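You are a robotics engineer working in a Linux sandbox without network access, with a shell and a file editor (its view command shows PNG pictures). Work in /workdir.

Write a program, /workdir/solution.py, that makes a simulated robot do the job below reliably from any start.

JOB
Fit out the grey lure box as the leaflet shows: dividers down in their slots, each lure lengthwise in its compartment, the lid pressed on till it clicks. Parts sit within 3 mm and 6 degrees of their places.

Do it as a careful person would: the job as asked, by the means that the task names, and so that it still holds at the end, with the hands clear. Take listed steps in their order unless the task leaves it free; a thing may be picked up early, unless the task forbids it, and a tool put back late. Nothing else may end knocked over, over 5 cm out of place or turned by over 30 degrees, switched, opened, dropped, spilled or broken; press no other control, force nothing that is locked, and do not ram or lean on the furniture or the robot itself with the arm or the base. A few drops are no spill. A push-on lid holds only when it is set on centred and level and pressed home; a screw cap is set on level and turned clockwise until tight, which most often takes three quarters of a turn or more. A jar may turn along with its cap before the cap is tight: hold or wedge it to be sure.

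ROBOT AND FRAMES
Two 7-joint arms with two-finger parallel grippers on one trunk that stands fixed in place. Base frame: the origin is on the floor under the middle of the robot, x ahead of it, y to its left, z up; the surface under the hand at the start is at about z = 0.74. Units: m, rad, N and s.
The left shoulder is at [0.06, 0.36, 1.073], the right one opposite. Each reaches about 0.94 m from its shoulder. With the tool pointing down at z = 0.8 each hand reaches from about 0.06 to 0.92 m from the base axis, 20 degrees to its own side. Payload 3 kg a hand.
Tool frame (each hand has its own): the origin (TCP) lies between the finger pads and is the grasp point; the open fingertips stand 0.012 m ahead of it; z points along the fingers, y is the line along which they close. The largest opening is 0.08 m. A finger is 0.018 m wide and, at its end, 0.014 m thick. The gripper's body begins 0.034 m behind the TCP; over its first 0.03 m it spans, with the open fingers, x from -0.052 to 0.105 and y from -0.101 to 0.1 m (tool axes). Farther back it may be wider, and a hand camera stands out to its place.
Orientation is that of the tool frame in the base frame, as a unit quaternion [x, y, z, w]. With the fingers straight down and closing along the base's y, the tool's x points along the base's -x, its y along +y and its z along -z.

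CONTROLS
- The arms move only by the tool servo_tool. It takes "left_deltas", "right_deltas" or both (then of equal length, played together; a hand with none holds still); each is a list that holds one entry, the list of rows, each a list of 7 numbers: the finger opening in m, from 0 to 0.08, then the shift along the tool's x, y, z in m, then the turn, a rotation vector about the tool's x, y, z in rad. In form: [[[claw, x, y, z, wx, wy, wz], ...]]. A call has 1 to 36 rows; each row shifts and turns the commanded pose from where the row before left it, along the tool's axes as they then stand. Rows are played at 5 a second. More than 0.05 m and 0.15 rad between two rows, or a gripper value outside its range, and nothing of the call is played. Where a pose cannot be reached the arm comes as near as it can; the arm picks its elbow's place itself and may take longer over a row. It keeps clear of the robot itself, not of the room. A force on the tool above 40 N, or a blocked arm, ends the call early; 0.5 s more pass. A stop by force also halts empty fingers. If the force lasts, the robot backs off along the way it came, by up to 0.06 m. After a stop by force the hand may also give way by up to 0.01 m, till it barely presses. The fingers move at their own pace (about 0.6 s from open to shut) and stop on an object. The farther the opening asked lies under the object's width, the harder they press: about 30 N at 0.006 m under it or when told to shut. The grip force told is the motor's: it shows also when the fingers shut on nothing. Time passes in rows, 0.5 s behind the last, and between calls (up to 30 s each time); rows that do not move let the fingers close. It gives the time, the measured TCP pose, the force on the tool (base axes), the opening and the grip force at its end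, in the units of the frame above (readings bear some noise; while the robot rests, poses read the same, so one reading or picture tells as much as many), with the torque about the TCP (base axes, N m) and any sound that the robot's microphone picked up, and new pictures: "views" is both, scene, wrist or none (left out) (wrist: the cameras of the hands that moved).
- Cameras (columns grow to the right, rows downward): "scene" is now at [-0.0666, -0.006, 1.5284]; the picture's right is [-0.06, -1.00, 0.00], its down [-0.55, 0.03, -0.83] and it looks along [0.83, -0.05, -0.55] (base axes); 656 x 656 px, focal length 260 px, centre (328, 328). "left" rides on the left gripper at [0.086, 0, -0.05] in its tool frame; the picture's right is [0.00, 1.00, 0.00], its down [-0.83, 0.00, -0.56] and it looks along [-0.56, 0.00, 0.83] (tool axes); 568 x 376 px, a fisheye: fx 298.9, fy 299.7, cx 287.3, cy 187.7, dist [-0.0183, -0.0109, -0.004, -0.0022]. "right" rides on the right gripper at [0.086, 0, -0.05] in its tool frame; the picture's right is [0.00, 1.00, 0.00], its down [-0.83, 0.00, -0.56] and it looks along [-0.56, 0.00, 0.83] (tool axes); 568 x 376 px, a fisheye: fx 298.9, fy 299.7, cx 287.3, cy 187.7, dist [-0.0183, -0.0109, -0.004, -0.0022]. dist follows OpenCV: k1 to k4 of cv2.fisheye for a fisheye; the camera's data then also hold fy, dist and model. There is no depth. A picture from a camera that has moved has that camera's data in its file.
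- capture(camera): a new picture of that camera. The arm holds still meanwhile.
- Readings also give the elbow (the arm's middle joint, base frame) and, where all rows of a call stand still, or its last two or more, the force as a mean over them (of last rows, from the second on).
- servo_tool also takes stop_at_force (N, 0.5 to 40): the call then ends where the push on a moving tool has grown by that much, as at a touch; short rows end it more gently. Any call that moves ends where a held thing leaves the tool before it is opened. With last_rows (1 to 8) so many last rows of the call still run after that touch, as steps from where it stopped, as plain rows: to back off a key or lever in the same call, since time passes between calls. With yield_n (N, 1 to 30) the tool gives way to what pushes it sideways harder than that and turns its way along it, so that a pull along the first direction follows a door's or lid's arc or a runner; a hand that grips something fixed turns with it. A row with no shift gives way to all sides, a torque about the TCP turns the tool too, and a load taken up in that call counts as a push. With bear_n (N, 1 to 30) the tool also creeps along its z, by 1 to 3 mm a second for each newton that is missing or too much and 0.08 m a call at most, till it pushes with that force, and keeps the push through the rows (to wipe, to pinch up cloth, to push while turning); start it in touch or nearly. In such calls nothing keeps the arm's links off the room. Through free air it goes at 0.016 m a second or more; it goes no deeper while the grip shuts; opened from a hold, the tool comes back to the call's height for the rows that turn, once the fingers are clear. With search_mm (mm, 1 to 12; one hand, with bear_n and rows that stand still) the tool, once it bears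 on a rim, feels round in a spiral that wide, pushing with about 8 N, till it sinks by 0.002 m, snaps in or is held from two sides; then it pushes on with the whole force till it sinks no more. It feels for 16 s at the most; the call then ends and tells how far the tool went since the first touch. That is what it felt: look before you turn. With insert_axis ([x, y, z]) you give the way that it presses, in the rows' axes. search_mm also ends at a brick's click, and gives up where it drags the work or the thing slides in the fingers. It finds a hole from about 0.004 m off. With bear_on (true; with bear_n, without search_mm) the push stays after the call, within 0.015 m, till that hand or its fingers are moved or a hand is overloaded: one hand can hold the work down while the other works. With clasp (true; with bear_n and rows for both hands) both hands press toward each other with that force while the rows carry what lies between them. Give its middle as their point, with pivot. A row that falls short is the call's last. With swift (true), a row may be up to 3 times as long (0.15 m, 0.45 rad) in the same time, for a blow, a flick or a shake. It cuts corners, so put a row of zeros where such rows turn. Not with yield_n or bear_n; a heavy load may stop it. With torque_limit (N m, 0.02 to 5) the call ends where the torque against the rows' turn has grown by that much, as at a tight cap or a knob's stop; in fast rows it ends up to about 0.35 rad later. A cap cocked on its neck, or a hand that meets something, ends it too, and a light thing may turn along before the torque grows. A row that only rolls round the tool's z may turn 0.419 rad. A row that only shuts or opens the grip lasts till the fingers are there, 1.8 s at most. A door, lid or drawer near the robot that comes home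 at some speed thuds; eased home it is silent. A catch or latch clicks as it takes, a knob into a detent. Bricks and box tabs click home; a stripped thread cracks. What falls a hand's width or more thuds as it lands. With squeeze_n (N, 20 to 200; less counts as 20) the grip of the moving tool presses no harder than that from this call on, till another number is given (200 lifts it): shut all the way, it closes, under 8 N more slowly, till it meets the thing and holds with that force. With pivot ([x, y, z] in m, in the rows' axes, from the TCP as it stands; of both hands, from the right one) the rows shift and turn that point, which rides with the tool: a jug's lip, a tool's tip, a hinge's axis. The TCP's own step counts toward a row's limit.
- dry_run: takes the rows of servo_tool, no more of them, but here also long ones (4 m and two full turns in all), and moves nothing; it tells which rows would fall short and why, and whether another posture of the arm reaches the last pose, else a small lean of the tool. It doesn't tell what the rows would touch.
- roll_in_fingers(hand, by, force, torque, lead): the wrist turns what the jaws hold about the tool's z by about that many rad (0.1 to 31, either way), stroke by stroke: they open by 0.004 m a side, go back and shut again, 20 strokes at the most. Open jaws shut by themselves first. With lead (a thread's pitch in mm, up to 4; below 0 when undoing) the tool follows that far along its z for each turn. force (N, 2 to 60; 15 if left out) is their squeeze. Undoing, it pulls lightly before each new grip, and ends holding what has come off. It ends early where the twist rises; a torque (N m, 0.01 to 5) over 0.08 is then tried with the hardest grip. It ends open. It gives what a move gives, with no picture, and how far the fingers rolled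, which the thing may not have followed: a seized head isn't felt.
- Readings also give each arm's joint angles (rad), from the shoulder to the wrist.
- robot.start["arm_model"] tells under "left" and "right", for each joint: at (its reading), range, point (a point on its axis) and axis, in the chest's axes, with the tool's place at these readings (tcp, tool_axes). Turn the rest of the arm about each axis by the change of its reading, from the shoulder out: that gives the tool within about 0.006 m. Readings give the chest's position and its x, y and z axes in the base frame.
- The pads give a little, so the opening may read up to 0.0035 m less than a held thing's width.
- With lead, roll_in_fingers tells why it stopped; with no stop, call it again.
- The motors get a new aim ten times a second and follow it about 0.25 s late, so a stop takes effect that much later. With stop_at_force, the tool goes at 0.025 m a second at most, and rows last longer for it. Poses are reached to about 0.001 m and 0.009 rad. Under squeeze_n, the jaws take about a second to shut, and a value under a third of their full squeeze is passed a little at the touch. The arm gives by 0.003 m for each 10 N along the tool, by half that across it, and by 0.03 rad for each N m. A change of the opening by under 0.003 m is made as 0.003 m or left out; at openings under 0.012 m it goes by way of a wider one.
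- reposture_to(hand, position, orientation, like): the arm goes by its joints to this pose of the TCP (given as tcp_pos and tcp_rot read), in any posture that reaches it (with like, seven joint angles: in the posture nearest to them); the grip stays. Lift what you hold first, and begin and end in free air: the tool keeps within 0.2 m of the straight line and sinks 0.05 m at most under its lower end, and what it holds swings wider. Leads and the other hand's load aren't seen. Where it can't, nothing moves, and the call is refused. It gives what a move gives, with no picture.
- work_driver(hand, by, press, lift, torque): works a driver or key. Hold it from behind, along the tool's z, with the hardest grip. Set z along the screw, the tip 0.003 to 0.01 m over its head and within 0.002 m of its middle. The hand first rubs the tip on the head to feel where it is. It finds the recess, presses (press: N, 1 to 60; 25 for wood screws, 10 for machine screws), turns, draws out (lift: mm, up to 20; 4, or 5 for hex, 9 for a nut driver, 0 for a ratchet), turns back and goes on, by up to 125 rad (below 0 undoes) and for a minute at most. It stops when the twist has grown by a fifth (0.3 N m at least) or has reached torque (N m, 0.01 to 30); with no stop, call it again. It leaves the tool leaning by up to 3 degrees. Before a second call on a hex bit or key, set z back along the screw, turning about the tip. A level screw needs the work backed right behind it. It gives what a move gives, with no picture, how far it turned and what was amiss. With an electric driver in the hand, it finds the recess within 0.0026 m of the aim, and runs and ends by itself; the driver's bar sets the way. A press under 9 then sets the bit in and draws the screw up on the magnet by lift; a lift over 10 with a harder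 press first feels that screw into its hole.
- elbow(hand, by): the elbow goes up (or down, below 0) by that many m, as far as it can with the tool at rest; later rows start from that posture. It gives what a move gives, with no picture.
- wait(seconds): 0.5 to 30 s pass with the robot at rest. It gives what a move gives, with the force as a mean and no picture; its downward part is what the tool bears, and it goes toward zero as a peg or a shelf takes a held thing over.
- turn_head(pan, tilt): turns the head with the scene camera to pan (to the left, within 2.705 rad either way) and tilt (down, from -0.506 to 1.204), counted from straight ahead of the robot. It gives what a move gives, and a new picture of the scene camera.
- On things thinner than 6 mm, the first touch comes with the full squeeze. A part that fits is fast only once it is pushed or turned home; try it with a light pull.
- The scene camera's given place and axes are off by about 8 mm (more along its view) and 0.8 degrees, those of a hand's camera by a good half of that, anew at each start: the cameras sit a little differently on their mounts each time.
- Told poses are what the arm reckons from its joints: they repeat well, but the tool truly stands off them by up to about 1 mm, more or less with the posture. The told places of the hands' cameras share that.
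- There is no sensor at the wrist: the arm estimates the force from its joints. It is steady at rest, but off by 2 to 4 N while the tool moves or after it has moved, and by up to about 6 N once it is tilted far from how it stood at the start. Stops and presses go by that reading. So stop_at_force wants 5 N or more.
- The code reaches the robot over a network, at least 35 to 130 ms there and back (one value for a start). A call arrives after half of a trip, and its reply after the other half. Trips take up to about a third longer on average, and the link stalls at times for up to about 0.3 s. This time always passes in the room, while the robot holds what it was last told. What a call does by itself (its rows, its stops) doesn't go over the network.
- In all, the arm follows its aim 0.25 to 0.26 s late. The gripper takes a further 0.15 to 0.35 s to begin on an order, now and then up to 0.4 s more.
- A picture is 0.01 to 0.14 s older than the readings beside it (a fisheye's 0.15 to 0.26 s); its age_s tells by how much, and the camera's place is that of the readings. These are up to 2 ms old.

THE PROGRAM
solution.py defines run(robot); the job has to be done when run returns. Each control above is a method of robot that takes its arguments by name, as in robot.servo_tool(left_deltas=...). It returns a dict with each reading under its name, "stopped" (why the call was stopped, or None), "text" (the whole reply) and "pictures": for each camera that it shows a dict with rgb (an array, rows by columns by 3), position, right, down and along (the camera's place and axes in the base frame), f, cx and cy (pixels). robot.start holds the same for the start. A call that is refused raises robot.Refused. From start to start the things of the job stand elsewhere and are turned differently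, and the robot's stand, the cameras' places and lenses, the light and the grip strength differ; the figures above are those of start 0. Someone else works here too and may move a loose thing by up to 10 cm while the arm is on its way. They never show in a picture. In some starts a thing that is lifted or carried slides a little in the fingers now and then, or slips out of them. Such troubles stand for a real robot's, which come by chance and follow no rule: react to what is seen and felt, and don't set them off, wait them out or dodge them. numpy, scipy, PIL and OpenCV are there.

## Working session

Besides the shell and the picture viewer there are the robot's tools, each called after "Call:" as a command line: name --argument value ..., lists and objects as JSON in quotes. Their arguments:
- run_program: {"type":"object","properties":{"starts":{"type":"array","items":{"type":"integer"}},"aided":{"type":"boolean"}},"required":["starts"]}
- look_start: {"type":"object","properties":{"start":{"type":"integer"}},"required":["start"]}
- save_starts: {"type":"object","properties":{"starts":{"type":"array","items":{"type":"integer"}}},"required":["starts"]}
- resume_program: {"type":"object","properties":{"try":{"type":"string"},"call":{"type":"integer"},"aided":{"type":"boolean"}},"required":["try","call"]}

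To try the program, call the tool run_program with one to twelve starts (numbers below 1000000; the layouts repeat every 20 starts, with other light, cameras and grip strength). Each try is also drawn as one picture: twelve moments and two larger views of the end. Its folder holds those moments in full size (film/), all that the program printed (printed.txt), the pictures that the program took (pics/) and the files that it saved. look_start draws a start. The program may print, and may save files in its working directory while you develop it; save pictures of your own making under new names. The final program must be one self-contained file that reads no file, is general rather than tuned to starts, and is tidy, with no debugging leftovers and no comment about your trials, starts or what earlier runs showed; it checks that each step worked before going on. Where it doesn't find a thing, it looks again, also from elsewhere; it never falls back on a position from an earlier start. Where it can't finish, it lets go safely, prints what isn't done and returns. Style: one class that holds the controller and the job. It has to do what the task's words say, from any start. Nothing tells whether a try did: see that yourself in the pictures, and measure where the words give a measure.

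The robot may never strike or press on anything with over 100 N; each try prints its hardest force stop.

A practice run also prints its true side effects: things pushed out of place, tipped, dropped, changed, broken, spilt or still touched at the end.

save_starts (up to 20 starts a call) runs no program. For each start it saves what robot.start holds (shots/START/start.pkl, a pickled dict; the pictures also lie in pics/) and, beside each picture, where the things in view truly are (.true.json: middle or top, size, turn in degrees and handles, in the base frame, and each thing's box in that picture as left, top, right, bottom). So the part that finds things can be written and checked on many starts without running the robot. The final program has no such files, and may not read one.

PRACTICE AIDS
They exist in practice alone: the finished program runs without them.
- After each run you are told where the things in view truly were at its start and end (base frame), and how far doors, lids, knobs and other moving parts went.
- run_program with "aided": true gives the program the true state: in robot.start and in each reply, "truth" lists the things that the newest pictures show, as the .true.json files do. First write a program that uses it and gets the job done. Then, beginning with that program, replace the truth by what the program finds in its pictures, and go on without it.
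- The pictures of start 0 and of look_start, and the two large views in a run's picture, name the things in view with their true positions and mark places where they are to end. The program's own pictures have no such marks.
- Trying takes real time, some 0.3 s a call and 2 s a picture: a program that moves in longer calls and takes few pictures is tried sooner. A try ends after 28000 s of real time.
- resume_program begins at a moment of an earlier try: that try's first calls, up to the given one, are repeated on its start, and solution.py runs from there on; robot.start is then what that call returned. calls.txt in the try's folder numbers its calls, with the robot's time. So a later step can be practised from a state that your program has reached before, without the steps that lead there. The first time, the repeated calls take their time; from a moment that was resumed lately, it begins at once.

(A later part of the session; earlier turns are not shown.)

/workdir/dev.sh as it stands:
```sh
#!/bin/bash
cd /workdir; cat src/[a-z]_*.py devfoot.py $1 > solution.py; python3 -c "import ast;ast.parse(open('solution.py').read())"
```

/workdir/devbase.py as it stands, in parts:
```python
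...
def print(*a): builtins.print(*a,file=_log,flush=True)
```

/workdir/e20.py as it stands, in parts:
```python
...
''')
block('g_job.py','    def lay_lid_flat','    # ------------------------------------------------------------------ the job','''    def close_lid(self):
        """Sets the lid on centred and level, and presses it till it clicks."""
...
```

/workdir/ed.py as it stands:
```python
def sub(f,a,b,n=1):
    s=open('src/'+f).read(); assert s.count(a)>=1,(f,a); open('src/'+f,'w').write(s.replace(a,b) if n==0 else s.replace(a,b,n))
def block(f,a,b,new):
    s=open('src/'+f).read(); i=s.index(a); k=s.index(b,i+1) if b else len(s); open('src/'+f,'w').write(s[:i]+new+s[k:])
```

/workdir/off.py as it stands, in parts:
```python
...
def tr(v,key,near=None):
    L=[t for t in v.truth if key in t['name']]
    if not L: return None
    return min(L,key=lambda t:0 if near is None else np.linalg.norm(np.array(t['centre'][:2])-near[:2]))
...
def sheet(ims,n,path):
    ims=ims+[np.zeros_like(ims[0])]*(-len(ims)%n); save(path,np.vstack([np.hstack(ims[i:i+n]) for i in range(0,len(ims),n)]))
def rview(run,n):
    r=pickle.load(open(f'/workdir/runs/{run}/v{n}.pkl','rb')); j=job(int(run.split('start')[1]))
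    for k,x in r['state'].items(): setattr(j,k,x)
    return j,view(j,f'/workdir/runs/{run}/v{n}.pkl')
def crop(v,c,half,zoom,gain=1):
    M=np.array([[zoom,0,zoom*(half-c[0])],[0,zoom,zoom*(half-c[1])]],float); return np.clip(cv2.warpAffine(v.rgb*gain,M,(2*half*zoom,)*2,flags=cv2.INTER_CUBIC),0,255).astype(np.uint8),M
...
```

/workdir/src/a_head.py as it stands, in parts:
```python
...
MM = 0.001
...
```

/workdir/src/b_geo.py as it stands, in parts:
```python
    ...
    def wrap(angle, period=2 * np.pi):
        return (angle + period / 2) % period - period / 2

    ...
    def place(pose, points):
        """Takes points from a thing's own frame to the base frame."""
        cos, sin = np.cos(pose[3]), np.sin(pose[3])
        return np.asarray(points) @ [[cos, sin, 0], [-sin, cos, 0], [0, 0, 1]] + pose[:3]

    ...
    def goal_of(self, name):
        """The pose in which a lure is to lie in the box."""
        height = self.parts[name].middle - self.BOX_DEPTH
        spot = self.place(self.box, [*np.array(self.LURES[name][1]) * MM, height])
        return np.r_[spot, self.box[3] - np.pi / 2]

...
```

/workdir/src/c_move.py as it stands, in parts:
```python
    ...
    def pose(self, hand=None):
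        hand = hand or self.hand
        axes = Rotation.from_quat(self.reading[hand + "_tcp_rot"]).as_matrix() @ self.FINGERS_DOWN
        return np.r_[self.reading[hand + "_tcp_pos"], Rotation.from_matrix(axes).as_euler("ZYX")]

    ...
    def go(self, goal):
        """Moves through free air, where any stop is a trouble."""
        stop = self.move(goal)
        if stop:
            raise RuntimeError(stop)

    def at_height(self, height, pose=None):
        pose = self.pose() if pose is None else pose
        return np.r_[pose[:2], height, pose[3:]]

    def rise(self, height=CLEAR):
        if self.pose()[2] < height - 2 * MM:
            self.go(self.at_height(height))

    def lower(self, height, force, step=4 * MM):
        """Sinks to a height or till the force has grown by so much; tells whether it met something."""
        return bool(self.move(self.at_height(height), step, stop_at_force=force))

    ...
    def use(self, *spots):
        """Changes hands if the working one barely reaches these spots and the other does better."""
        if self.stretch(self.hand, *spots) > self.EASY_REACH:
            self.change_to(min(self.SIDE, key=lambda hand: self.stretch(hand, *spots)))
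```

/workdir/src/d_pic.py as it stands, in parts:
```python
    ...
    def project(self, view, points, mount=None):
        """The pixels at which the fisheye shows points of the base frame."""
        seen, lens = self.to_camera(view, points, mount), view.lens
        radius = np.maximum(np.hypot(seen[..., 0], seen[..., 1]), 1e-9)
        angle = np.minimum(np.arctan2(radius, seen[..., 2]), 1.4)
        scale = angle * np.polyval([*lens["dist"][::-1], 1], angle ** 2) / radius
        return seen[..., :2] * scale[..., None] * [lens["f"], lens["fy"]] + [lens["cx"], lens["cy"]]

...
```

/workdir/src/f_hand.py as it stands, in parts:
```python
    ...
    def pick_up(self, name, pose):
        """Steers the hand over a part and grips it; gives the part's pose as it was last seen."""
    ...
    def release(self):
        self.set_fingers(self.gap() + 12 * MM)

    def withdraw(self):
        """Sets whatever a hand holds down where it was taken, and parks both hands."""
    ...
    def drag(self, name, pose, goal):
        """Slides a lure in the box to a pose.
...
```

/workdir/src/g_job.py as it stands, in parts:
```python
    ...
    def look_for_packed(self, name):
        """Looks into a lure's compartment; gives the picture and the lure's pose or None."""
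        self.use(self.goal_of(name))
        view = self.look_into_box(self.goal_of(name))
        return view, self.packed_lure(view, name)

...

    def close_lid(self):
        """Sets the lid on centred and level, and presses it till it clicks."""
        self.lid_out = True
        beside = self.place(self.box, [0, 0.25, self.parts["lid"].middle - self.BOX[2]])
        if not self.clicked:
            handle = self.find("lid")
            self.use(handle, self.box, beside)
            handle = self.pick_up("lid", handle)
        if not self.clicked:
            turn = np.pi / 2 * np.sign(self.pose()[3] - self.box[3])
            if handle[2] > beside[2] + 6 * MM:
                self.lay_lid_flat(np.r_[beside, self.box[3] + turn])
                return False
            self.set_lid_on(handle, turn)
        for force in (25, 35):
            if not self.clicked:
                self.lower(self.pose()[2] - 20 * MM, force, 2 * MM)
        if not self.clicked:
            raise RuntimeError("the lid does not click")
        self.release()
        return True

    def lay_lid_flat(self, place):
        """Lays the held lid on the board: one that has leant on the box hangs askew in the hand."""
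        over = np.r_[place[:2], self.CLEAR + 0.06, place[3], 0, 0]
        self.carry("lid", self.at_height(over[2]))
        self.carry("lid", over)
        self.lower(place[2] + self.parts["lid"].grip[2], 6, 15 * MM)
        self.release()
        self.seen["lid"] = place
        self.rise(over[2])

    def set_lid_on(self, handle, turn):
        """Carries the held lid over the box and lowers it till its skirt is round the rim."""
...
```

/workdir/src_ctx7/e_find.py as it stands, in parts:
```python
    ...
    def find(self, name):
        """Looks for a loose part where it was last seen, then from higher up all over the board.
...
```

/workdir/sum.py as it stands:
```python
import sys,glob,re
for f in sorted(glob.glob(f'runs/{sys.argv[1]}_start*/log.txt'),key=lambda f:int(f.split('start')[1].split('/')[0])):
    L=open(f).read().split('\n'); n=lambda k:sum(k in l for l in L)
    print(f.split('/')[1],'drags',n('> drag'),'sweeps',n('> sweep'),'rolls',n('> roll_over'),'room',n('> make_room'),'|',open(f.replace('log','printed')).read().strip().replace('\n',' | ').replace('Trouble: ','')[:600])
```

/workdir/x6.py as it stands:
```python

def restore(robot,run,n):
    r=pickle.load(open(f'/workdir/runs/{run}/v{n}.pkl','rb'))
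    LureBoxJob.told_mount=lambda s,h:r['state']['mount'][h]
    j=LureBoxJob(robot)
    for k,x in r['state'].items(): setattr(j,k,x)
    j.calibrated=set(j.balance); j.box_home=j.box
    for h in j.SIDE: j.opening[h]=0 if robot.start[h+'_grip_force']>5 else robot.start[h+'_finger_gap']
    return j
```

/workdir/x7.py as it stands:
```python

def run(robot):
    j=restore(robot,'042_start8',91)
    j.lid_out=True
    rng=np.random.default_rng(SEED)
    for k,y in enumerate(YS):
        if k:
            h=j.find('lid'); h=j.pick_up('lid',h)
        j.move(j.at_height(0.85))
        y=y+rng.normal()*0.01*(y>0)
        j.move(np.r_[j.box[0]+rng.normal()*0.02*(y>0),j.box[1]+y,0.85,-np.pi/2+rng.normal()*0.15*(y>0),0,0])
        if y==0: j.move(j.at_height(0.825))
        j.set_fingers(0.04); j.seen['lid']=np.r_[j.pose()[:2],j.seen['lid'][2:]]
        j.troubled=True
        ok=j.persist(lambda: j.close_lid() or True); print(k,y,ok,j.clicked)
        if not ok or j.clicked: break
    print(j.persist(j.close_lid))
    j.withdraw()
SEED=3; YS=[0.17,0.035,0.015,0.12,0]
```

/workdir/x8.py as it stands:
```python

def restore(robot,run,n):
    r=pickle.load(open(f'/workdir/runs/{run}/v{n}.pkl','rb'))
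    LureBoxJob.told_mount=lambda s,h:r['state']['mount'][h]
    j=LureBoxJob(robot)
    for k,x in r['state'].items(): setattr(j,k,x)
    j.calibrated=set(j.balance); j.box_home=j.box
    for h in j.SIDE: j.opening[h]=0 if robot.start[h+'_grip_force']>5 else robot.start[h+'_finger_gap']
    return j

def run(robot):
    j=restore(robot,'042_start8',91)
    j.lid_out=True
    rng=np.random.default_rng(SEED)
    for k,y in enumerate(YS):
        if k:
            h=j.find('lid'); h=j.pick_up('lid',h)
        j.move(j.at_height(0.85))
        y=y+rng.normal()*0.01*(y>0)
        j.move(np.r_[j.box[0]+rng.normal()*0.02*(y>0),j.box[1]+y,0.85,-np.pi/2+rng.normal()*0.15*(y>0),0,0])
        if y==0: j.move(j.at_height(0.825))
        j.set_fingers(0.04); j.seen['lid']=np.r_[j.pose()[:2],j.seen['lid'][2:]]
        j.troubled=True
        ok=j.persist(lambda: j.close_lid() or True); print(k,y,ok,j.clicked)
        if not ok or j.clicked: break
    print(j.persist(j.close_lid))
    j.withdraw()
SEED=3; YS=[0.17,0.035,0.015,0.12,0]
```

```bash
cd /workdir && cut -c1-250 runs/047_start8/log.txt
```

```text
* play stopped in row 4 (left hand): the held thing left the tool; the commanded pose is now the measured one [] [-52.  191.2 850.2 -86.4  -0.3   0.4] 0.0
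> withdraw () t 450.5 left q [-0.1  0.2  0.3] max q1 0.29
> find_box () t 456.5 left q [-0.5 -0.5  0.1] max q1 0.63
< find_box  = v1 
> close_lid () t 459.5 left q [-0.2 -0.   0.7] max q1 0.63
 - find (lid) = [-39.1 221.2 772.3 -90.4] 
   - lower (0.7703, 6, 0.0015) = True at [-38.7 221.7 776.2 -90.6   0.1   0.1] F [-0.3, 1.4, 3.3] 
  - touch_down ([-39.1 222.2 778.3 -90.5   0.    0. ], 0.001) = None at [-38.8 222.  777.4 -90.6   0.2   0.2]
 - pick_up (lid, [-39.1 221.2 772.3 -90.4]) = [-39.1 222.2 771.4 -90.5] gap 0.0136
 - seat_in_hand (v4, black, [ 0.4 -0.3  6.1  0. ]) = [-0.8 -0.   6.1  0. ] TRUE est-true [-0.2 -1.2  4.4] rel.box [-39. 222.] yaw -91.0 tilt 0 z [0.754, 0.78]
 - see_box (v5) = None [575.1 100.7 789.4] yaw 0.12 TRUE est-true [0.1 0.7 1.4] rel.box 
 - seat_in_hand (v5, black, [-0.8 -0.   6.1  0. ]) = [-1.1 -0.1  6.1  0. ] TRUE est-true [-0.3 -1.2  4.7] rel.box [-1. 45.] yaw -91.0 tilt 0 z [0.826, 0.854]
 - lower (0.7988, 6, 0.003) = True at [  0.1   0.7 805.8 -89.7  -0.2  -0. ] F [0.7, 0.3, 1.5] 
  * play stopped in row 7 (left hand): the force on the tool changed by as much as was asked; the commanded pose now lies on the row's line, as far along as the tool got ['heard: snap'] [ -0.1   0.3 804.5 -89.8  -0.1   0.1] 0.0136
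 - lower (0.7858, 25, 0.002) = True at [ -0.1   0.3 804.5 -89.8  -0.1   0.1] F [-0.2, 0.9, 1.6] ['heard: snap']
< close_lid  = True 
> close_lid () t 485.1 left q [-0.2  0.7  0.6] max q1 0.76
< close_lid  = True 
> withdraw () t 486.1 left q [-0.2  0.7  0.6] max q1 0.76
```

```bash
cd /workdir && sed -i 's/^SEED=.*/SEED=2; YS=[0.17,0.035,0.015,0.12,0]/' x7.py; cat x6.py x7.py > x8.py; ./dev.sh x8.py
```

```text
(no output)
```

Call:
resume_program --try "runs/042_start8" --call 342 --aided true

```text
start 8: the program ran to its end; ended at 698 s after 151 calls; force stops 0; side effects: none; picture: runs/048_start8/film.png
truly, at the start (base frame, m): orange divider middle [0.508, -0.065, 0.771], turned -90.0 degrees; orange divider middle [0.508, -0.107, 0.771], turned -90.0 degrees; orange divider middle [0.508, -0.149, 0.771], turned -90.0 degrees; orange divider middle [0.508, -0.191, 0.771], turned -90.0 degrees; green minnow lure middle [0.63, -0.095, 0.762], turned -77.0 degrees; blue minnow lure middle [0.705, 0.16, 0.762], turned -77.0 degrees; pink popper lure middle [0.575, -0.095, 0.763], turned -88.0 degrees; purple pencil lure middle [0.705, 0.03, 0.762], turned -77.0 degrees; red crankbait lure middle [0.575, -0.205, 0.763], turned -82.0 degrees; yellow crankbait lure middle [0.725, 0.27, 0.763], turned -82.0 degrees; black crankbait lure middle [0.685, -0.095, 0.763], turned -82.0 degrees; clear lid middle [0.588, 0.378, 0.767], turned -99.0 degrees; grey lure box middle [0.575, 0.1, 0.771], turned -90.0 degrees; lure packing board middle [0.62, 0.1, 0.753], turned -90.0 degrees; lure box leaflet middle [0.887, 0.193, 0.873], turned -91.0 degrees
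truly, at the end (base frame, m): orange divider middle [0.62, 0.1, 0.772], turned -90.0 degrees; orange divider middle [0.575, 0.101, 0.772], turned -90.0 degrees; orange divider middle [0.531, 0.136, 0.772], turned -90.0 degrees; orange divider middle [0.531, 0.065, 0.772], turned -90.0 degrees; green minnow lure middle [0.62, 0.153, 0.766], turned -75.0 degrees; blue minnow lure middle [0.62, 0.047, 0.766], turned -75.0 degrees; pink popper lure middle [0.575, 0.153, 0.767], turned -89.0 degrees; purple pencil lure middle [0.576, 0.047, 0.766], turned -75.0 degrees; red crankbait lure middle [0.53, 0.171, 0.767], turned -81.0 degrees; yellow crankbait lure middle [0.531, 0.1, 0.767], turned -80.0 degrees; black crankbait lure middle [0.531, 0.03, 0.767], turned -81.0 degrees; clear lid middle [0.575, 0.1, 0.795], turned -90.0 degrees
0 0.17189053381793534 True False
1 0.010585326173601445 True False
2 0.011745771631321756 True False
3 0.11446177163575948 True False
4 0.0 True True
True
```

```bash
cd /workdir && grep -v "touch_down\|withdraw\|find_box" runs/048_start8/log.txt | cut -c1-180
```

```text
* play stopped in row 4 (left hand): the held thing left the tool; the commanded pose is now the measured one [] [-11.2 172.7 850.  -93.7  -0.2   0.3] 0.0
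> close_lid () t 459.7 left q [-0.2 -0.   0.7] max q1 0.63
 - find (lid) = [ -1.7 207.  784.   87.9] 
 - pick_up (lid, [ -1.7 207.  784.   87.9]) = [ -3.5 207.9 791.4  85.1] gap 0.0136
 > lay_lid_flat ([ -0.6 250.  773.5 -89.9]) t 473.8 left q [-0.6  0.5  0.6] max q1 0.68
  - lower (0.7795, 6, 0.015) = False at [ -0.3 249.7 780.7 -90.    0.4  -0.1] F [0.7, -1.1, 3.9] 
< close_lid  = False 
- find (lid) = [ -0.4 251.9 772.3  90.1] 
  - lower (0.7703, 6, 0.0015) = True at [ -0.2 251.8 776.3 -89.8   0.    0. ] F [0.2, 1.1, 2.9] 
- pick_up (lid, [ -0.4 251.9 772.3  90.1]) = [ -0.5 251.9 771.3  90.2] gap 0.0136
> close_lid () t 510.9 left q [-0.9 -0.2  1.4] max q1 0.92
 - find (lid) = [ 37.6  12.1 804.4 -79.8] 
   - lower (0.8024, 6, 0.0015) = True at [ 37.6  11.7 810.8 -80.5   0.1   0.1] F [1.7, 0.2, 3.3] 
 - pick_up (lid, [ 37.6  12.1 804.4 -79.8]) = [ 37.5  11.  805.  -80.7] gap 0.0139
 > lay_lid_flat ([ -0.6 250.  773.5 -89.9]) t 524.7 left q [-2.1 -0.7  2.5] max q1 2.10
  - lower (0.7795, 6, 0.015) = False at [ -0.9 250.3 779.3 -90.2  -0.2   0.2] F [-0.5, -0.2, 2.3] 
< close_lid  = False 
- find (lid) = [ -1.  250.8 772.3 -89.8] 
  - lower (0.7703, 6, 0.0015) = True at [ -1.  249.3 776.4 -89.6  -0.1  -0.1] F [1.0, -0.7, 2.4] 
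- pick_up (lid, [ -1.  250.8 772.3 -89.8]) = [ -0.8 250.1 771.3 -89.6] gap 0.0136
> close_lid () t 562.4 left q [-1.1 -0.7  1.4] max q1 2.35
 - find (lid) = [ 16.5  12.4 805.8 -86.9] 
   - lower (0.8038, 6, 0.0015) = True at [ 17.5  13.5 810.3 -87.2  -0.1  -0.1] F [1.2, 0.7, 2.7] 
 - pick_up (lid, [ 16.5  12.4 805.8 -86.9]) = [ 17.3  13.3 805.7 -87.4] gap 0.0139
 > lay_lid_flat ([  0.1 250.  773.7 -90. ]) t 576.1 left q [-1.9 -0.8  2.3] max q1 2.35
  - lower (0.7797, 6, 0.015) = False at [ -0.6 249.7 780.  -90.    0.3   0.3] F [0.5, 2.0, 1.4] 
< close_lid  = False 
- find (lid) = [ -1.1 249.9 772.3  90.2] 
  - lower (0.7703, 6, 0.0015) = True at [ -1.4 249.1 776.4 -89.6   0.1   0.1] F [1.5, 2.2, 2.6] 
- pick_up (lid, [ -1.1 249.9 772.3  90.2]) = [ -0.8 250.  771.5  90.4] gap 0.0136
> close_lid () t 613.3 left q [-1.1 -1.   1.4] max q1 2.35
 - find (lid) = [ 18.9 117.1 800.5  91.1] 
   - lower (0.7985, 6, 0.0015) = True at [ 19.9 117.8 807.4 -93.1   0.1   0.1] F [-0.2, 1.6, 3.1] 
 - pick_up (lid, [ 18.9 117.1 800.5  91.1]) = [ 19.3 117.3 801.7  86.8] gap 0.0139
 > lay_lid_flat ([ -0.2 250.  773.8 -89.9]) t 628.3 left q [-1.8 -0.9  2.1] max q1 2.35
  - lower (0.7798, 6, 0.015) = False at [ -0.1 249.5 780.9 -89.8   0.4   0.1] F [0.8, 0.6, 3.9] 
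< close_lid  = False 
- find (lid) = [ -0.1 252.1 772.3  90.1] 
  - lower (0.7703, 6, 0.0015) = True at [  0.4 253.  776.6 -89.5  -0.2   0.2] F [-0.1, 1.5, 2.2] 
- pick_up (lid, [ -0.1 252.1 772.3  90.1]) = [ -0.2 252.4 771.6  90.5] gap 0.0136
> close_lid () t 669.5 left q [-0.7 -0.1  1.2] max q1 2.35
 - find (lid) = [  0.7  -1.2 801.9 -89.9] 
    * play stopped in row 7 (left hand): the force on the tool changed by as much as was asked; the commanded pose now lies on the row's line, as far along as the tool got ['heard:
   - lower (0.7999, 6, 0.0015) = True at [  1.1   0.1 804.8 -89.8   0.1  -0.2] F [0.5, 0.9, 2.6] ['heard: snap']
 - pick_up (lid, [  0.7  -1.2 801.9 -89.9]) = [  1.   -0.2 799.7 -89.8] gap 0.0136
< close_lid  = True 
> close_lid () t 685.1 left q [-0.5  0.8  0.9] max q1 2.35
< close_lid  = True 
```

```bash
cd /workdir && cat > e21.py <<'E'
from ed import *
block('g_job.py','    def close_lid','    def lay_lid_flat','''    def close_lid(self):
        """Sets the lid on centred and level, and presses it till it clicks."""
        self.lid_out = True
        handle = self.find("lid")
        beside = self.place(self.box, [0, 0.25, self.parts["lid"].middle - self.BOX[2]])
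        self.use(handle, self.box, beside)
        handle = self.pick_up("lid", handle)
        if not self.clicked:
            turn = np.pi / 2 * np.sign(self.pose()[3] - self.box[3])
            if handle[2] > beside[2] + 6 * MM:
                self.lay_lid_flat(np.r_[beside, self.box[3] + turn])
                return False
            self.set_lid_on(handle, turn)
        for force in (25, 35):
            self.lower(self.pose()[2] - 20 * MM, force, 2 * MM)
            if self.clicked:
                self.release()
                return True
        raise RuntimeError("the lid does not click")

''')
E
python3 e21.py; ./dev.sh
```

```text
(no output)
```

Call:
run_program --starts '[8,19,11,17]' --aided true

```text
start 8: the program ran to its end; ended at 935 s after 676 calls; force stops 0; side effects: none; picture: runs/049_start8/film.png
truly, at the start (base frame, m): orange divider middle [0.508, -0.065, 0.771], turned -90.0 degrees; orange divider middle [0.508, -0.107, 0.771], turned -90.0 degrees; orange divider middle [0.508, -0.149, 0.771], turned -90.0 degrees; orange divider middle [0.508, -0.191, 0.771], turned -90.0 degrees; green minnow lure middle [0.63, -0.095, 0.762], turned -77.0 degrees; blue minnow lure middle [0.705, 0.16, 0.762], turned -77.0 degrees; pink popper lure middle [0.575, -0.095, 0.763], turned -88.0 degrees; purple pencil lure middle [0.705, 0.03, 0.762], turned -77.0 degrees; red crankbait lure middle [0.575, -0.205, 0.763], turned -82.0 degrees; yellow crankbait lure middle [0.725, 0.27, 0.763], turned -82.0 degrees; black crankbait lure middle [0.685, -0.095, 0.763], turned -82.0 degrees; clear lid middle [0.588, 0.378, 0.767], turned -99.0 degrees; grey lure box middle [0.575, 0.1, 0.771], turned -90.0 degrees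; lure packing board middle [0.62, 0.1, 0.753], turned -90.0 degrees; lure box leaflet middle [0.887, 0.193, 0.873], turned -91.0 degrees
truly, at the end (base frame, m): orange divider middle [0.612, 0.104, 0.772], turned -88.0 degrees; orange divider middle [0.568, 0.102, 0.772], turned -88.0 degrees; orange divider middle [0.523, 0.135, 0.772], turned -88.0 degrees; orange divider middle [0.525, 0.065, 0.772], turned -88.0 degrees; green minnow lure middle [0.611, 0.156, 0.766], turned -68.0 degrees; blue minnow lure middle [0.615, 0.05, 0.766], turned -68.0 degrees; pink popper lure middle [0.567, 0.154, 0.767], turned -86.0 degrees; purple pencil lure middle [0.571, 0.049, 0.766], turned -67.0 degrees; red crankbait lure middle [0.513, 0.172, 0.77], turned 5.0 degrees; yellow crankbait lure middle [0.525, 0.101, 0.767], turned -74.0 degrees; black crankbait lure middle [0.527, 0.03, 0.767], turned -76.0 degrees; clear lid middle [0.568, 0.102, 0.794], turned -88.0 degrees
Trouble: the divider left the fingers
Trouble: the pink left the fingers
Not done: centring the red lure

start 19: the program ran to its end; ended at 400 s after 321 calls; force stops 0; side effects: none; picture: runs/049_start19/film.png
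truly, at the start (base frame, m): orange divider middle [0.408, -0.065, 0.771], turned -90.0 degrees; orange divider middle [0.408, -0.107, 0.771], turned -90.0 degrees; orange divider middle [0.408, -0.149, 0.771], turned -90.0 degrees; orange divider middle [0.408, -0.191, 0.771], turned -90.0 degrees; green minnow lure middle [0.53, -0.095, 0.762], turned -72.0 degrees; blue minnow lure middle [0.605, 0.16, 0.762], turned -72.0 degrees; pink popper lure middle [0.475, -0.095, 0.763], turned -88.0 degrees; purple pencil lure middle [0.605, 0.03, 0.762], turned -71.0 degrees; red crankbait lure middle [0.475, -0.205, 0.763], turned -78.0 degrees; yellow crankbait lure middle [0.625, 0.27, 0.763], turned -78.0 degrees; black crankbait lure middle [0.585, -0.095, 0.763], turned -78.0 degrees; clear lid middle [0.416, 0.392, 0.766], turned -87.0 degrees; lure box leaflet middle [0.814, 0.174, 0.873], turned -82.0 degrees; lure packing board middle [0.52, 0.1, 0.753], turned -90.0 degrees; grey lure box middle [0.475, 0.1, 0.771], turned -90.0 degrees
truly, at the end (base frame, m): orange divider middle [0.518, 0.1, 0.772], turned -90.0 degrees; orange divider middle [0.474, 0.1, 0.772], turned -90.0 degrees; orange divider middle [0.43, 0.135, 0.772], turned -90.0 degrees; orange divider middle [0.43, 0.065, 0.772], turned -90.0 degrees; green minnow lure middle [0.518, 0.153, 0.766], turned -73.0 degrees; blue minnow lure middle [0.518, 0.048, 0.766], turned -73.0 degrees; pink popper lure middle [0.474, 0.154, 0.767], turned -89.0 degrees; purple pencil lure middle [0.474, 0.047, 0.766], turned -73.0 degrees; red crankbait lure middle [0.431, 0.171, 0.767], turned -78.0 degrees; yellow crankbait lure middle [0.43, 0.101, 0.767], turned -78.0 degrees; black crankbait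 lure middle [0.429, 0.03, 0.767], turned -80.0 degrees; clear lid middle [0.474, 0.101, 0.794], turned -90.0 degrees
The box is fitted out.

start 11: the program ran to its end; ended at 475 s after 340 calls; force stops 0; side effects: none; picture: runs/049_start11/film.png
truly, at the start (base frame, m): orange divider middle [0.558, -0.065, 0.771], turned -90.0 degrees; orange divider middle [0.558, -0.107, 0.771], turned -90.0 degrees; orange divider middle [0.558, -0.149, 0.771], turned -90.0 degrees; orange divider middle [0.558, -0.191, 0.771], turned -90.0 degrees; green minnow lure middle [0.68, -0.095, 0.762], turned -71.0 degrees; blue minnow lure middle [0.755, 0.16, 0.762], turned -71.0 degrees; pink popper lure middle [0.625, -0.095, 0.763], turned -87.0 degrees; purple pencil lure middle [0.755, 0.03, 0.762], turned -70.0 degrees; red crankbait lure middle [0.625, -0.205, 0.763], turned -78.0 degrees; yellow crankbait lure middle [0.775, 0.27, 0.763], turned -78.0 degrees; black crankbait lure middle [0.735, -0.095, 0.763], turned -78.0 degrees; clear lid middle [0.555, 0.401, 0.765], turned -86.0 degrees; grey lure box middle [0.625, 0.1, 0.771], turned -90.0 degrees; lure packing board middle [0.67, 0.1, 0.753], turned -90.0 degrees
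truly, at the end (base frame, m): orange divider middle [0.669, 0.101, 0.772], turned -90.0 degrees; orange divider middle [0.624, 0.101, 0.772], turned -90.0 degrees; orange divider middle [0.58, 0.136, 0.772], turned -90.0 degrees; orange divider middle [0.581, 0.066, 0.772], turned -90.0 degrees; green minnow lure middle [0.669, 0.153, 0.766], turned -75.0 degrees; blue minnow lure middle [0.669, 0.049, 0.766], turned -75.0 degrees; pink popper lure middle [0.624, 0.153, 0.767], turned -89.0 degrees; purple pencil lure middle [0.625, 0.049, 0.766], turned -74.0 degrees; red crankbait lure middle [0.581, 0.173, 0.767], turned -78.0 degrees; yellow crankbait lure middle [0.581, 0.101, 0.767], turned -80.0 degrees; black crankbait lure middle [0.581, 0.03, 0.767], turned -81.0 degrees; clear lid middle [0.625, 0.101, 0.794], turned -90.0 degrees
Trouble: the black does not show where it was last seen
The box is fitted out.

start 17: the program ran to its end; ended at 448 s after 347 calls; force stops 0; side effects: none; picture: runs/049_start17/film.png
truly, at the start (base frame, m): orange divider middle [0.458, -0.065, 0.771], turned -90.0 degrees; orange divider middle [0.458, -0.107, 0.771], turned -90.0 degrees; orange divider middle [0.458, -0.149, 0.771], turned -90.0 degrees; orange divider middle [0.458, -0.191, 0.771], turned -90.0 degrees; green minnow lure middle [0.58, -0.095, 0.762], turned -74.0 degrees; blue minnow lure middle [0.655, 0.16, 0.762], turned -74.0 degrees; pink popper lure middle [0.525, -0.095, 0.763], turned -88.0 degrees; purple pencil lure middle [0.655, 0.03, 0.762], turned -74.0 degrees; red crankbait lure middle [0.525, -0.205, 0.763], turned -80.0 degrees; yellow crankbait lure middle [0.675, 0.27, 0.763], turned -80.0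 degrees; black crankbait lure middle [0.635, -0.095, 0.763], turned -80.0 degrees; clear lid middle [0.502, 0.375, 0.767], turned -103.0 degrees; grey lure box middle [0.525, 0.1, 0.771], turned -90.0 degrees; lure packing board middle [0.57, 0.1, 0.753], turned -90.0 degrees
truly, at the end (base frame, m): orange divider middle [0.571, 0.1, 0.772], turned -90.0 degrees; orange divider middle [0.527, 0.101, 0.772], turned -90.0 degrees; orange divider middle [0.483, 0.135, 0.772], turned -90.0 degrees; orange divider middle [0.482, 0.065, 0.772], turned -90.0 degrees; green minnow lure middle [0.571, 0.154, 0.766], turned -75.0 degrees; blue minnow lure middle [0.571, 0.047, 0.766], turned -75.0 degrees; pink popper lure middle [0.527, 0.152, 0.767], turned -89.0 degrees; purple pencil lure middle [0.527, 0.047, 0.766], turned -75.0 degrees; red crankbait lure middle [0.482, 0.171, 0.767], turned -81.0 degrees; yellow crankbait lure middle [0.483, 0.101, 0.767], turned -79.0 degrees; black crankbait lure middle [0.482, 0.03, 0.767], turned -81.0 degrees; clear lid middle [0.526, 0.101, 0.794], turned -90.0 degrees
The box is fitted out.
```

```bash
cd /workdir && python3 sum.py 049; grep -B3 -A2 "limit" runs/049_start*/log.txt | cut -c1-330
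```

```text
049_start8 drags 39 sweeps 1 rolls 18 room 1 | the divider left the fingers | the pink left the fingers | Not done: centring the red lure
049_start11 drags 7 sweeps 0 rolls 0 room 1 | the black does not show where it was last seen | The box is fitted out.
049_start17 drags 7 sweeps 0 rolls 0 room 1 | The box is fitted out.
049_start19 drags 7 sweeps 0 rolls 0 room 1 | The box is fitted out.
```

```bash
cd /workdir && grep -n -A16 "> pack_lure (red)" runs/049_start8/log.txt | cut -c1-220 | head -34;  awk '/> centre_lure \(red\)/{c++} c>=1 && c<=5' runs/049_start8/log.txt | grep -v "see_box\|< " | cut -c1-220 | head -60
```

```text
175:> pack_lure (red) t 422.2 left q [0.2 0.6 0.2] max q1 0.99
176- - find (red) = [ -41.  -334.3  763.   -96.7] 
177-   - lower (0.759, 6, 0.0015) = True at [ -42.8 -339.5  766.3   83.    -0.2    0.1] F [0.5, 0.7, 0.4] 
178-  - touch_down ([ -42.7 -339.5  767.    82.8    0.     0. ], 0.001) = None at [ -42.8 -339.8  767.5   83.    -0.2    0.1]
179- - pick_up (red, [ -41.  -334.3  763.   -96.7]) = [ -42.  -333.6  763.5  -97.2] gap 0.0235
180- - seat_in_hand (v81, red, [  -6.3   -0.1    3.9 3141.6]) = [  -7.2    1.2    3.9 3141.6] TRUE est-true [-0.6  1.4  0.5] rel.box [ -42. -334.] yaw -162.0 tilt 90 z [0.754, 0.772]
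181- - seat_in_hand (v82, red, [  -7.2    1.2    3.9 3141.6], [-0. -0. -0.  0.  0.  0.  0.]) = [  -7.     0.9    3.9 3141.6] TRUE est-true [-1.1  1.2  0.4] rel.box [-44.  70.] yaw -95.0 tilt 90 z [0.802, 0.82]
182- - see_box (v83) = None [573.4  99.4 789.3] yaw -0.07 TRUE est-true [-0.6 -0.6  1.3] rel.b
183- - packed_lure (v83, red) = None 
184- > sweep (red) t 454.3 right q [0.4 1.1 0.6] max q1 0.99
185-  > push ([529.1 246.9 791.8], [ -0.1 -62.    0. ], 0.003) t 454.3 right q [0.4 1.1 0.6] max q1 0.99
186-   - lower (0.8038, 6, 0.015) = False at [-44.9 160.8 804.3  89.9  -0.2   0.1] F [1.1, 0.8, 0.9] 
187-  > push ([528.9  93.4 791.8], [ 0.1 62.   0. ], 0.003) t 465.4 right q [0.3 1.  0.8] max q1 0.99
188-   - lower (0.8038, 6, 0.015) = False at [-44.4 -18.5 803.8  90.    0.3   0. ] F [1.0, 0.8, 0.6] 
189- - see_box (v84) = None [574.4  99.  789.1] yaw -0.13 TRUE est-true [ 0.4 -1.   1.1] rel.b
190- - packed_lure (v84, red) = None 
191- > roll_over (red) t 477.9 right q [0.4 1.1 0.6] max q1 0.99
> centre_lure (red) t 619.2 left q [0.2 0.6 0.1] max q1 0.99
 - packed_lure (v103, red) = [-54.1  65.8 767.  -84. ] err [-9.8 -5.  -0.   6.2] TRUE est-true [ 0.7 -1.2 -3. ] rel.box [-54.  67.] yaw 4.0 tilt 90 z [0.758, 0.782]
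 - is_belly_up (v103, red, [-54.1  65.8 767.  -84. ]) = False 
 > drag (red, [-54.1  65.8 767.  -84. ], [-44.3  70.8 767.  -90.1]) t 620.5 left q [0.2 0.4 0.1] max q1 0.99
  - lower (0.782, 5, 0.003) = True at [-49.6  68.1 794.3   3.    0.   -0.1] F [-0.3, 0.2, 1.7] 
 > roll_over (red, False) t 629.5 left q [0.2 0.3 0.1] max q1 0.99
  > drag (red, [-54.3  70.8 767.  -90.1], [-44.3  70.8 767.  -90.1]) t 629.5 left q [0.2 0.3 0.1] max q1 0.99
   - lower (0.782, 5, 0.003) = True at [-48.2  71.2 794.2  -0.3  -0.   -0.1] F [0.8, 1.2, 1.3] 
> centre_lure (red) t 638.0 left q [0.2 0.3 0.1] max q1 0.99
 - packed_lure (v104, red) = [-35.6  68.1 767.7 -98.6] err [ 8.9 -2.6  0.  -8.6] TRUE est-true [-0.8 -3.  -2.3] rel.box [-34.  71.] yaw -2.0 tilt 90 z [0.758, 0.782]
 - is_belly_up (v104, red, [-35.6  68.1 767.7 -98.6]) = True 
 > drag (red, [-35.6  68.1 767.7 -98.6], [-44.5  70.7 767.7 -90. ]) t 639.2 left q [0.2 0.4 0.1] max q1 0.99
  - lower (0.7827, 5, 0.003) = True at [-39.4  68.8 794.2  -4.2   0.    0.3] F [-0.2, 0.2, 0.7] 
 > roll_over (red, True) t 648.3 left q [0.3 0.3 0.1] max q1 0.99
  > drag (red, [-34.5  70.7 767.7 -90. ], [-44.5  70.7 767.7 -90. ]) t 648.3 left q [0.3 0.3 0.1] max q1 0.99
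   - lower (0.7827, 5, 0.003) = True at [-38.9  70.7 794.2   0.1   0.1   0. ] F [0.1, 1.1, 0.9] 
> centre_lure (red) t 657.0 left q [0.3 0.3 0.1] max q1 0.99
 - packed_lure (v105, red) = [-53.6  73.8 767.3 -82. ] err [-9.3  3.  -0.   8.1] TRUE est-true [ 1.  -1.4 -2.7] rel.box [-54.  75.] yaw 6.0 tilt 90 z [0.758, 0.782]
 - is_belly_up (v105, red, [-53.6  73.8 767.3 -82. ]) = False 
 > drag (red, [-53.6  73.8 767.3 -82. ], [-44.3  70.8 767.3 -90.1]) t 658.1 left q [0.2 0.4 0.1] max q1 0.99
  - lower (0.7823, 5, 0.003) = True at [-48.3  72.7 794.2   3.7  -0.2   0.3] F [0.0, 0.7, 3.2] 
 > roll_over (red, False) t 667.1 left q [0.2 0.3 0.1] max q1 0.99
  > drag (red, [-54.3  70.8 767.3 -90.1], [-44.3  70.8 767.3 -90.1]) t 667.1 left q [0.2 0.3 0.1] max q1 0.99
   - lower (0.7823, 5, 0.003) = True at [-49.2  70.  794.2  -0.1   0.    0.1] F [-0.3, 0.2, 2.6] 
> centre_lure (red) t 675.7 left q [0.3 0.3 0.1] max q1 0.99
 - packed_lure (v106, red) = [-36.3  70.4 767.2 -97.4] err [ 8.1 -0.4  0.  -7.2] TRUE est-true [-0.5 -1.6 -2.8] rel.box [-35.  72.] yaw -2.0 tilt 90 z [0.758, 0.782]
 - is_belly_up (v106, red, [-36.3  70.4 767.2 -97.4]) = True 
 > drag (red, [-36.3  70.4 767.2 -97.4], [-44.4  70.8 767.2 -90.1]) t 676.9 left q [0.2 0.4 0.1] max q1 0.99
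  - lower (0.7822, 5, 0.003) = True at [-40.6  70.5 794.4  -3.7  -0.3   0.4] F [1.0, 0.4, 3.0] 
 > roll_over (red, True) t 685.7 left q [0.3 0.3 0.1] max q1 0.99
  > drag (red, [-34.4  70.8 767.2 -90.1], [-44.4  70.8 767.2 -90.1]) t 685.7 left q [0.3 0.3 0.1] max q1 0.99
   - lower (0.7822, 5, 0.003) = True at [-38.1  70.4 794.1  -0.2  -0.2   0.1] F [1.0, 0.5, 2.0] 
> centre_lure (red) t 694.2 left q [0.3 0.3 0.1] max q1 0.99
 - packed_lure (v107, red) = None 
 > roll_over (red, True) t 695.4 left q [0.2 0.4 0.1] max q1 0.99
  > drag (red, [-34.3  70.8 767.2 -90.1], [-44.3  70.8 767.2 -90.1]) t 695.4 left q [0.2 0.4 0.1] max q1 0.99
   - lower (0.7822, 5, 0.003) = True at [-38.5  70.4 793.3  -0.5  -0.2   0.2] F [1.2, 0.0, 2.9] 
```

```bash
cd /workdir && cat > t1.py <<'E'
from off import *
ims=[]
for run,n in [('049_start8',k) for k in (82,83,84,103,104,105)]:
    j,v=rview(run,n); t=tr(v,'red')
    print(n,t)
    ims.append(crop(v,j.project(v,np.array([t['centre']]))[0],75,3)[0])
sheet(ims,3,'v/o.png')
E
python3 t1.py; grep -n "" runs/049_start8/calls.txt | awk '$2>=445 && $2<=455 || $2>=617 && $2<=621'
```

```text
82 {'name': 'red crankbait lure', 'centre': [0.53, 0.17, 0.811], 'size': [0.018, 0.024, 0.055], 'yaw': -95.0, 'tilt': 90, 'foot_top_z': [0.802, 0.82]}
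83 {'name': 'red crankbait lure', 'centre': [0.525, 0.167, 0.77], 'size': [0.018, 0.024, 0.055], 'yaw': 4.0, 'tilt': 90, 'foot_top_z': [0.758, 0.782]}
84 {'name': 'red crankbait lure', 'centre': [0.525, 0.167, 0.77], 'size': [0.018, 0.024, 0.055], 'yaw': 4.0, 'tilt': 90, 'foot_top_z': [0.758, 0.782]}
103 {'name': 'red crankbait lure', 'centre': [0.52, 0.167, 0.77], 'size': [0.018, 0.024, 0.055], 'yaw': 4.0, 'tilt': 90, 'foot_top_z': [0.758, 0.782]}
104 {'name': 'red crankbait lure', 'centre': [0.54, 0.171, 0.77], 'size': [0.018, 0.024, 0.055], 'yaw': -2.0, 'tilt': 90, 'foot_top_z': [0.758, 0.782]}
105 {'name': 'red crankbait lure', 'centre': [0.52, 0.175, 0.77], 'size': [0.018, 0.024, 0.055], 'yaw': 6.0, 'tilt': 90, 'foot_top_z': [0.758, 0.782]}
310:310 445.0 s servo_tool
311:311 446.2 s servo_tool
312:312 447.4 s servo_tool
313:313 447.5 s capture
314:314 449.0 s servo_tool
315:315 450.2 s servo_tool
316:316 451.2 s servo_tool
317:317 454.3 s servo_tool
318:318 454.4 s capture
437:437 617.9 s servo_tool
438:438 619.2 s servo_tool
439:439 619.3 s capture
440:440 620.5 s servo_tool
441:441 620.6 s capture
```

View /workdir/v/o.png

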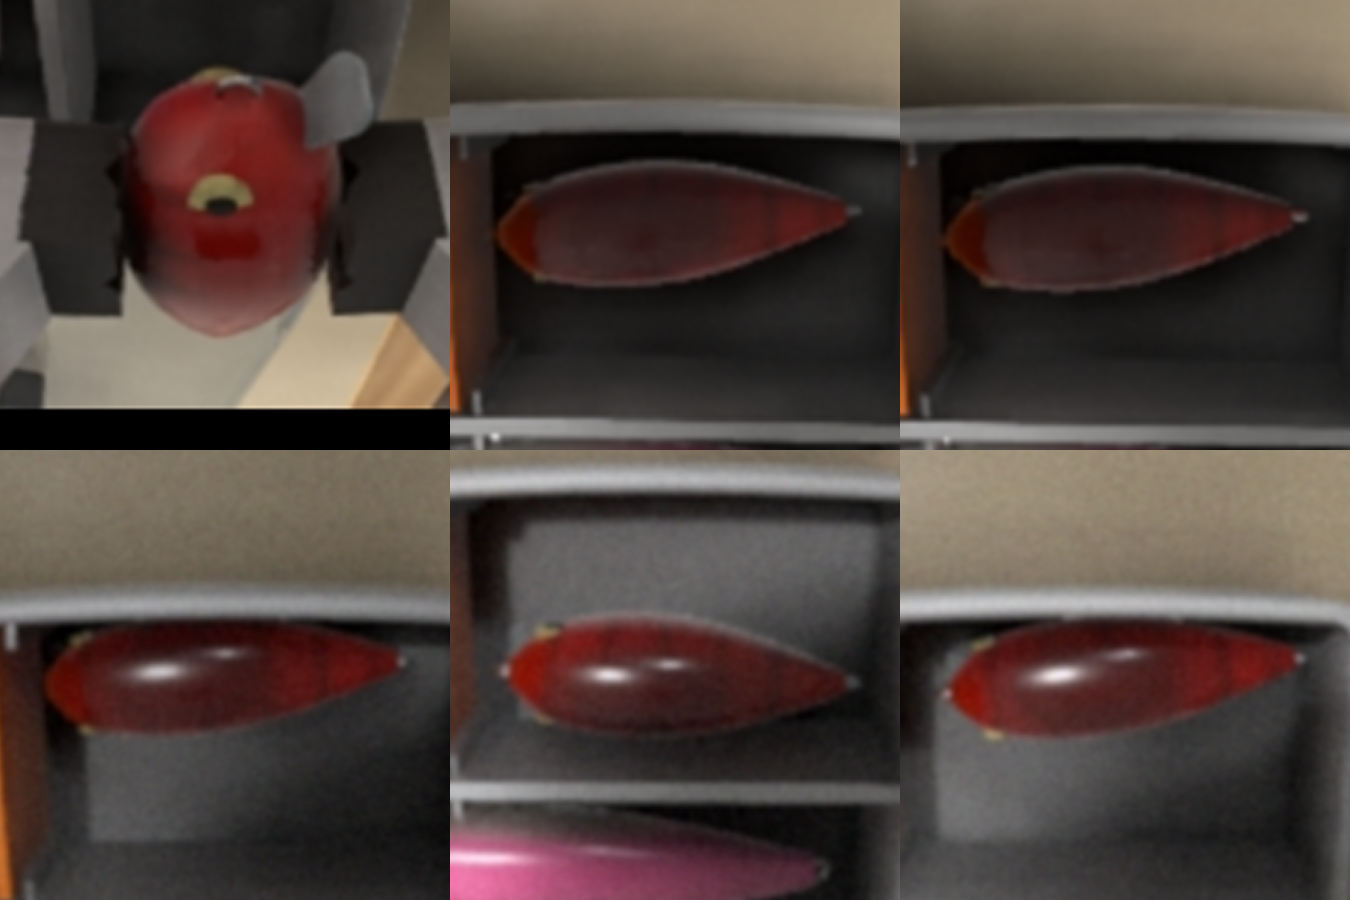

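```bash
cd /workdir && grep -h "is_belly_up.*True" runs/0[1-4]*/log.txt -l | sort | uniq | head; cat > x7.py <<'E'

def tip(j,name,side,off,wall=10,low=0,force=8):
    goal=j.goal_of(name); part=j.parts[name]
    view,lure=j.look_for_packed(name)
    at=np.r_[j.place(goal,[0,-side*wall*MM,0]),goal[3]]
    if lure is None: lure=goal
    lure[3]=goal[3]+j.wrap(lure[3]-goal[3],np.pi)
    j.drag(name,lure,at)
    view,lure=j.look_for_packed(name)
    spot=j.place(goal,[part.grip[0],side*(off-wall)*MM,0])
    over=np.r_[spot[:2],j.CLEAR,j.box[3],0,0]
    j.opening[j.hand]=0.0
    j.go(j.at_height(j.CLEAR+0.02,over)); j.go(over)
    j.lower(goal[2]+part.size[2]/2+j.FINGERTIP+low*MM,force,3*MM)
    j.rise(j.CLEAR+0.02)
    view,lure=j.look_for_packed(name)
    t=[t for t in view.truth if name in t['name']][0]
    print(name,side,off,'->',t['foot_top_z'],t['yaw'],(np.array(t['centre'])-goal[:3])*1000,view.n)
    return t['foot_top_z'][1]-t['foot_top_z'][0]
def run(robot):
    j=restore(robot,'049_start8',103)
    for off in (14,15.5,17):
        if tip(j,'red',1,off)<0.02: break
    j.withdraw()
E
cat x6.py x7.py > x8.py; ./dev.sh x8.py
```

```text
runs/049_start8/log.txt
```

Call:
resume_program --try "runs/049_start8" --call 439 --aided true

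```text
start 8: the program ran to its end; ended at 719 s after 72 calls; force stops 0; side effects: none; picture: runs/050_start8/film.png
truly, at the start (base frame, m): orange divider middle [0.508, -0.065, 0.771], turned -90.0 degrees; orange divider middle [0.508, -0.107, 0.771], turned -90.0 degrees; orange divider middle [0.508, -0.149, 0.771], turned -90.0 degrees; orange divider middle [0.508, -0.191, 0.771], turned -90.0 degrees; green minnow lure middle [0.63, -0.095, 0.762], turned -77.0 degrees; blue minnow lure middle [0.705, 0.16, 0.762], turned -77.0 degrees; pink popper lure middle [0.575, -0.095, 0.763], turned -88.0 degrees; purple pencil lure middle [0.705, 0.03, 0.762], turned -77.0 degrees; red crankbait lure middle [0.575, -0.205, 0.763], turned -82.0 degrees; yellow crankbait lure middle [0.725, 0.27, 0.763], turned -82.0 degrees; black crankbait lure middle [0.685, -0.095, 0.763], turned -82.0 degrees; clear lid middle [0.588, 0.378, 0.767], turned -99.0 degrees; grey lure box middle [0.575, 0.1, 0.771], turned -90.0 degrees; lure packing board middle [0.62, 0.1, 0.753], turned -90.0 degrees; lure box leaflet middle [0.887, 0.193, 0.873], turned -91.0 degrees
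truly, at the end (base frame, m): orange divider middle [0.618, 0.099, 0.772], turned -90.0 degrees; orange divider middle [0.574, 0.099, 0.772], turned -90.0 degrees; orange divider middle [0.53, 0.135, 0.772], turned -90.0 degrees; orange divider middle [0.53, 0.065, 0.772], turned -90.0 degrees; green minnow lure middle [0.619, 0.153, 0.766], turned -72.0 degrees; blue minnow lure middle [0.619, 0.046, 0.766], turned -72.0 degrees; pink popper lure middle [0.575, 0.152, 0.767], turned -89.0 degrees; purple pencil lure middle [0.574, 0.047, 0.766], turned -72.0 degrees; red crankbait lure middle [0.519, 0.172, 0.77], turned 0.0 degrees; yellow crankbait lure middle [0.531, 0.098, 0.769], turned 5.0 degrees; black crankbait lure middle [0.529, 0.03, 0.767], turned -80.0 degrees; clear lid middle [0.588, 0.378, 0.767], turned -99.0 degrees
red 1 14 -> [0.758, 0.782] 4.0 [-9.2 -4.5  2.7] 3
red 1 15.5 -> [0.758, 0.782] 2.0 [-11.3  -3.7   3. ] 6
red 1 17 -> [0.758, 0.782] 0.0 [-10.9   1.3   2.8] 9
```

```bash
cd /workdir && grep -v "touch_down\|withdraw\|find_box\|see_box" runs/050_start8/log.txt | cut -c1-200
```

```text
- packed_lure (v1, red) = [-55.4  61.9 766.9 101.2] err [-11.1  -8.9   0.  191.4] TRUE est-true [-1.  -5.2 -3.1] rel.box [-54.  67.] yaw 4.0 tilt 90 z [0.758, 0.782]
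> drag (red, [-55.4  61.9 766.9 -78.8], [-55.3  70.6 767.3 -90. ]) t 620.5 left q [0.2 0.4 0.1] max q1 0.20
 - lower (0.7819, 5, 0.003) = True at [-55.1  66.2 800.2   5.6  -0.1   0.3] F [-0.7, 1.3, 3.0] 
 > sweep (red) t 626.6 left q [0.3 0.3 0.1] max q1 0.30
  > push ([530.3 247.5 790.4], [ -0.2 -62.    0. ], 0.003) t 626.6 left q [0.3 0.3 0.1] max q1 0.30
   - lower (0.8024, 6, 0.015) = False at [-44.4 160.7 802.3 -90.2  -0.3  -0.2] F [1.4, 1.0, 2.2] 
  > push ([529.9  94.  790.4], [ 0.2 62.   0. ], 0.003) t 637.4 left q [-0.1  0.3  0.4] max q1 0.30
   - lower (0.8024, 6, 0.015) = False at [-44.4 -18.2 803.  -90.    0.2   0.2] F [0.8, 0.7, 2.8] 
- packed_lure (v2, red) = [-56.7  64.3 767.4 -92.5] err [-12.5  -6.5  -0.   -2.3] TRUE est-true [-2.2 -2.9 -2.6] rel.box [-54.  67.] yaw 4.0 tilt 90 z [0.758, 0.782]
- lower (0.7883, 8, 0.003) = True at [-39.8  65.1 793.8  -0.2   0.2  -0.1] F [1.0, 1.9, 0.7] 
- packed_lure (v3, red) = [-53.9  65.5 767.  -83.8] err [-9.5 -5.2  0.   6.3] TRUE est-true [ 0.8 -0.5 -3. ] rel.box [-54.  66.] yaw 4.0 tilt 90 z [0.758, 0.782]
- packed_lure (v4, red) = [-55.3  61.8 767.1 100.9] err [-11.   -9.    0.  191.1] TRUE est-true [-1.  -4.5 -2.9] rel.box [-54.  66.] yaw 4.0 tilt 90 z [0.758, 0.782]
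> drag (red, [-55.3  61.8 767.1 -79.1], [-54.1  71.1 767.  -90.1]) t 658.3 left q [0.2 0.4 0.1] max q1 0.30
 - lower (0.7821, 5, 0.003) = True at [-54.6  66.7 800.2   5.5  -0.1  -0.2] F [0.1, 1.2, 3.6] 
 > sweep (red) t 664.4 left q [0.3 0.3 0.1] max q1 0.31
  > push ([530.2 247.2 790.6], [ -0.1 -62.    0. ], 0.003) t 664.4 left q [0.3 0.3 0.1] max q1 0.31
   - lower (0.8026, 6, 0.015) = False at [-44.3 159.9 803.3 -90.2  -0.2   0. ] F [0.0, 0.2, 1.6] 
  > push ([529.8  93.7 790.6], [ 0.1 62.   0. ], 0.003) t 675.2 left q [-0.   0.3  0.3] max q1 0.31
   - lower (0.8026, 6, 0.015) = False at [-44.3 -18.4 802.  -90.2  -0.1   0.1] F [0.5, 0.4, 2.1] 
- packed_lure (v5, red) = [-55.2  62.2 768.2 101.2] err [-11.1  -8.7  -0.  191.5] TRUE est-true [-1.  -4.9 -1.8] rel.box [-54.  66.] yaw 4.0 tilt 90 z [0.758, 0.782]
- lower (0.788, 8, 0.003) = True at [-37.7  65.5 790.5  -0.3   0.1   0.3] F [1.5, 0.8, 1.6] 
- packed_lure (v6, red) = [-55.9  61.9 767.2  98.3] err [-11.5  -8.8  -0.  188.5] TRUE est-true [-0.7 -5.1 -2.8] rel.box [-55.  67.] yaw 2.0 tilt 90 z [0.758, 0.782]
- packed_lure (v7, red) = [-54.3  66.  767.3 -86.1] err [-9.9 -4.8  0.   4.1] TRUE est-true [ 1.4 -1.1 -2.7] rel.box [-55.  67.] yaw 2.0 tilt 90 z [0.758, 0.782]
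> drag (red, [-54.3  66.  767.3 -86.1], [-54.8  70.8 767.2 -90.1]) t 696.0 left q [0.2 0.4 0.1] max q1 0.31
 - lower (0.7823, 5, 0.003) = True at [-54.7  68.  794.2   2.1  -0.2   0.1] F [0.8, -0.5, 3.0] 
< drag  = 0.005867 
- packed_lure (v8, red) = [-55.1  72.  767.3 -93.2] err [-10.6   1.3   0.   -3.1] TRUE est-true [-0.4 -0.2 -2.7] rel.box [-54.  72.] yaw -3.0 tilt 90 z [0.758, 0.782]
- lower (0.7882, 8, 0.003) = False at [-37.7  65.2 788.2  -0.2   0.    0.2] F [1.0, 0.4, 2.2] 
- packed_lure (v9, red) = [-57.9  72.3 767.4 -94.3] err [-13.4   1.6  -0.   -4.2] TRUE est-true [-1.8  0.3 -2.6] rel.box [-55.  72.] yaw 0.0 tilt 90 z [0.758, 0.782]
```

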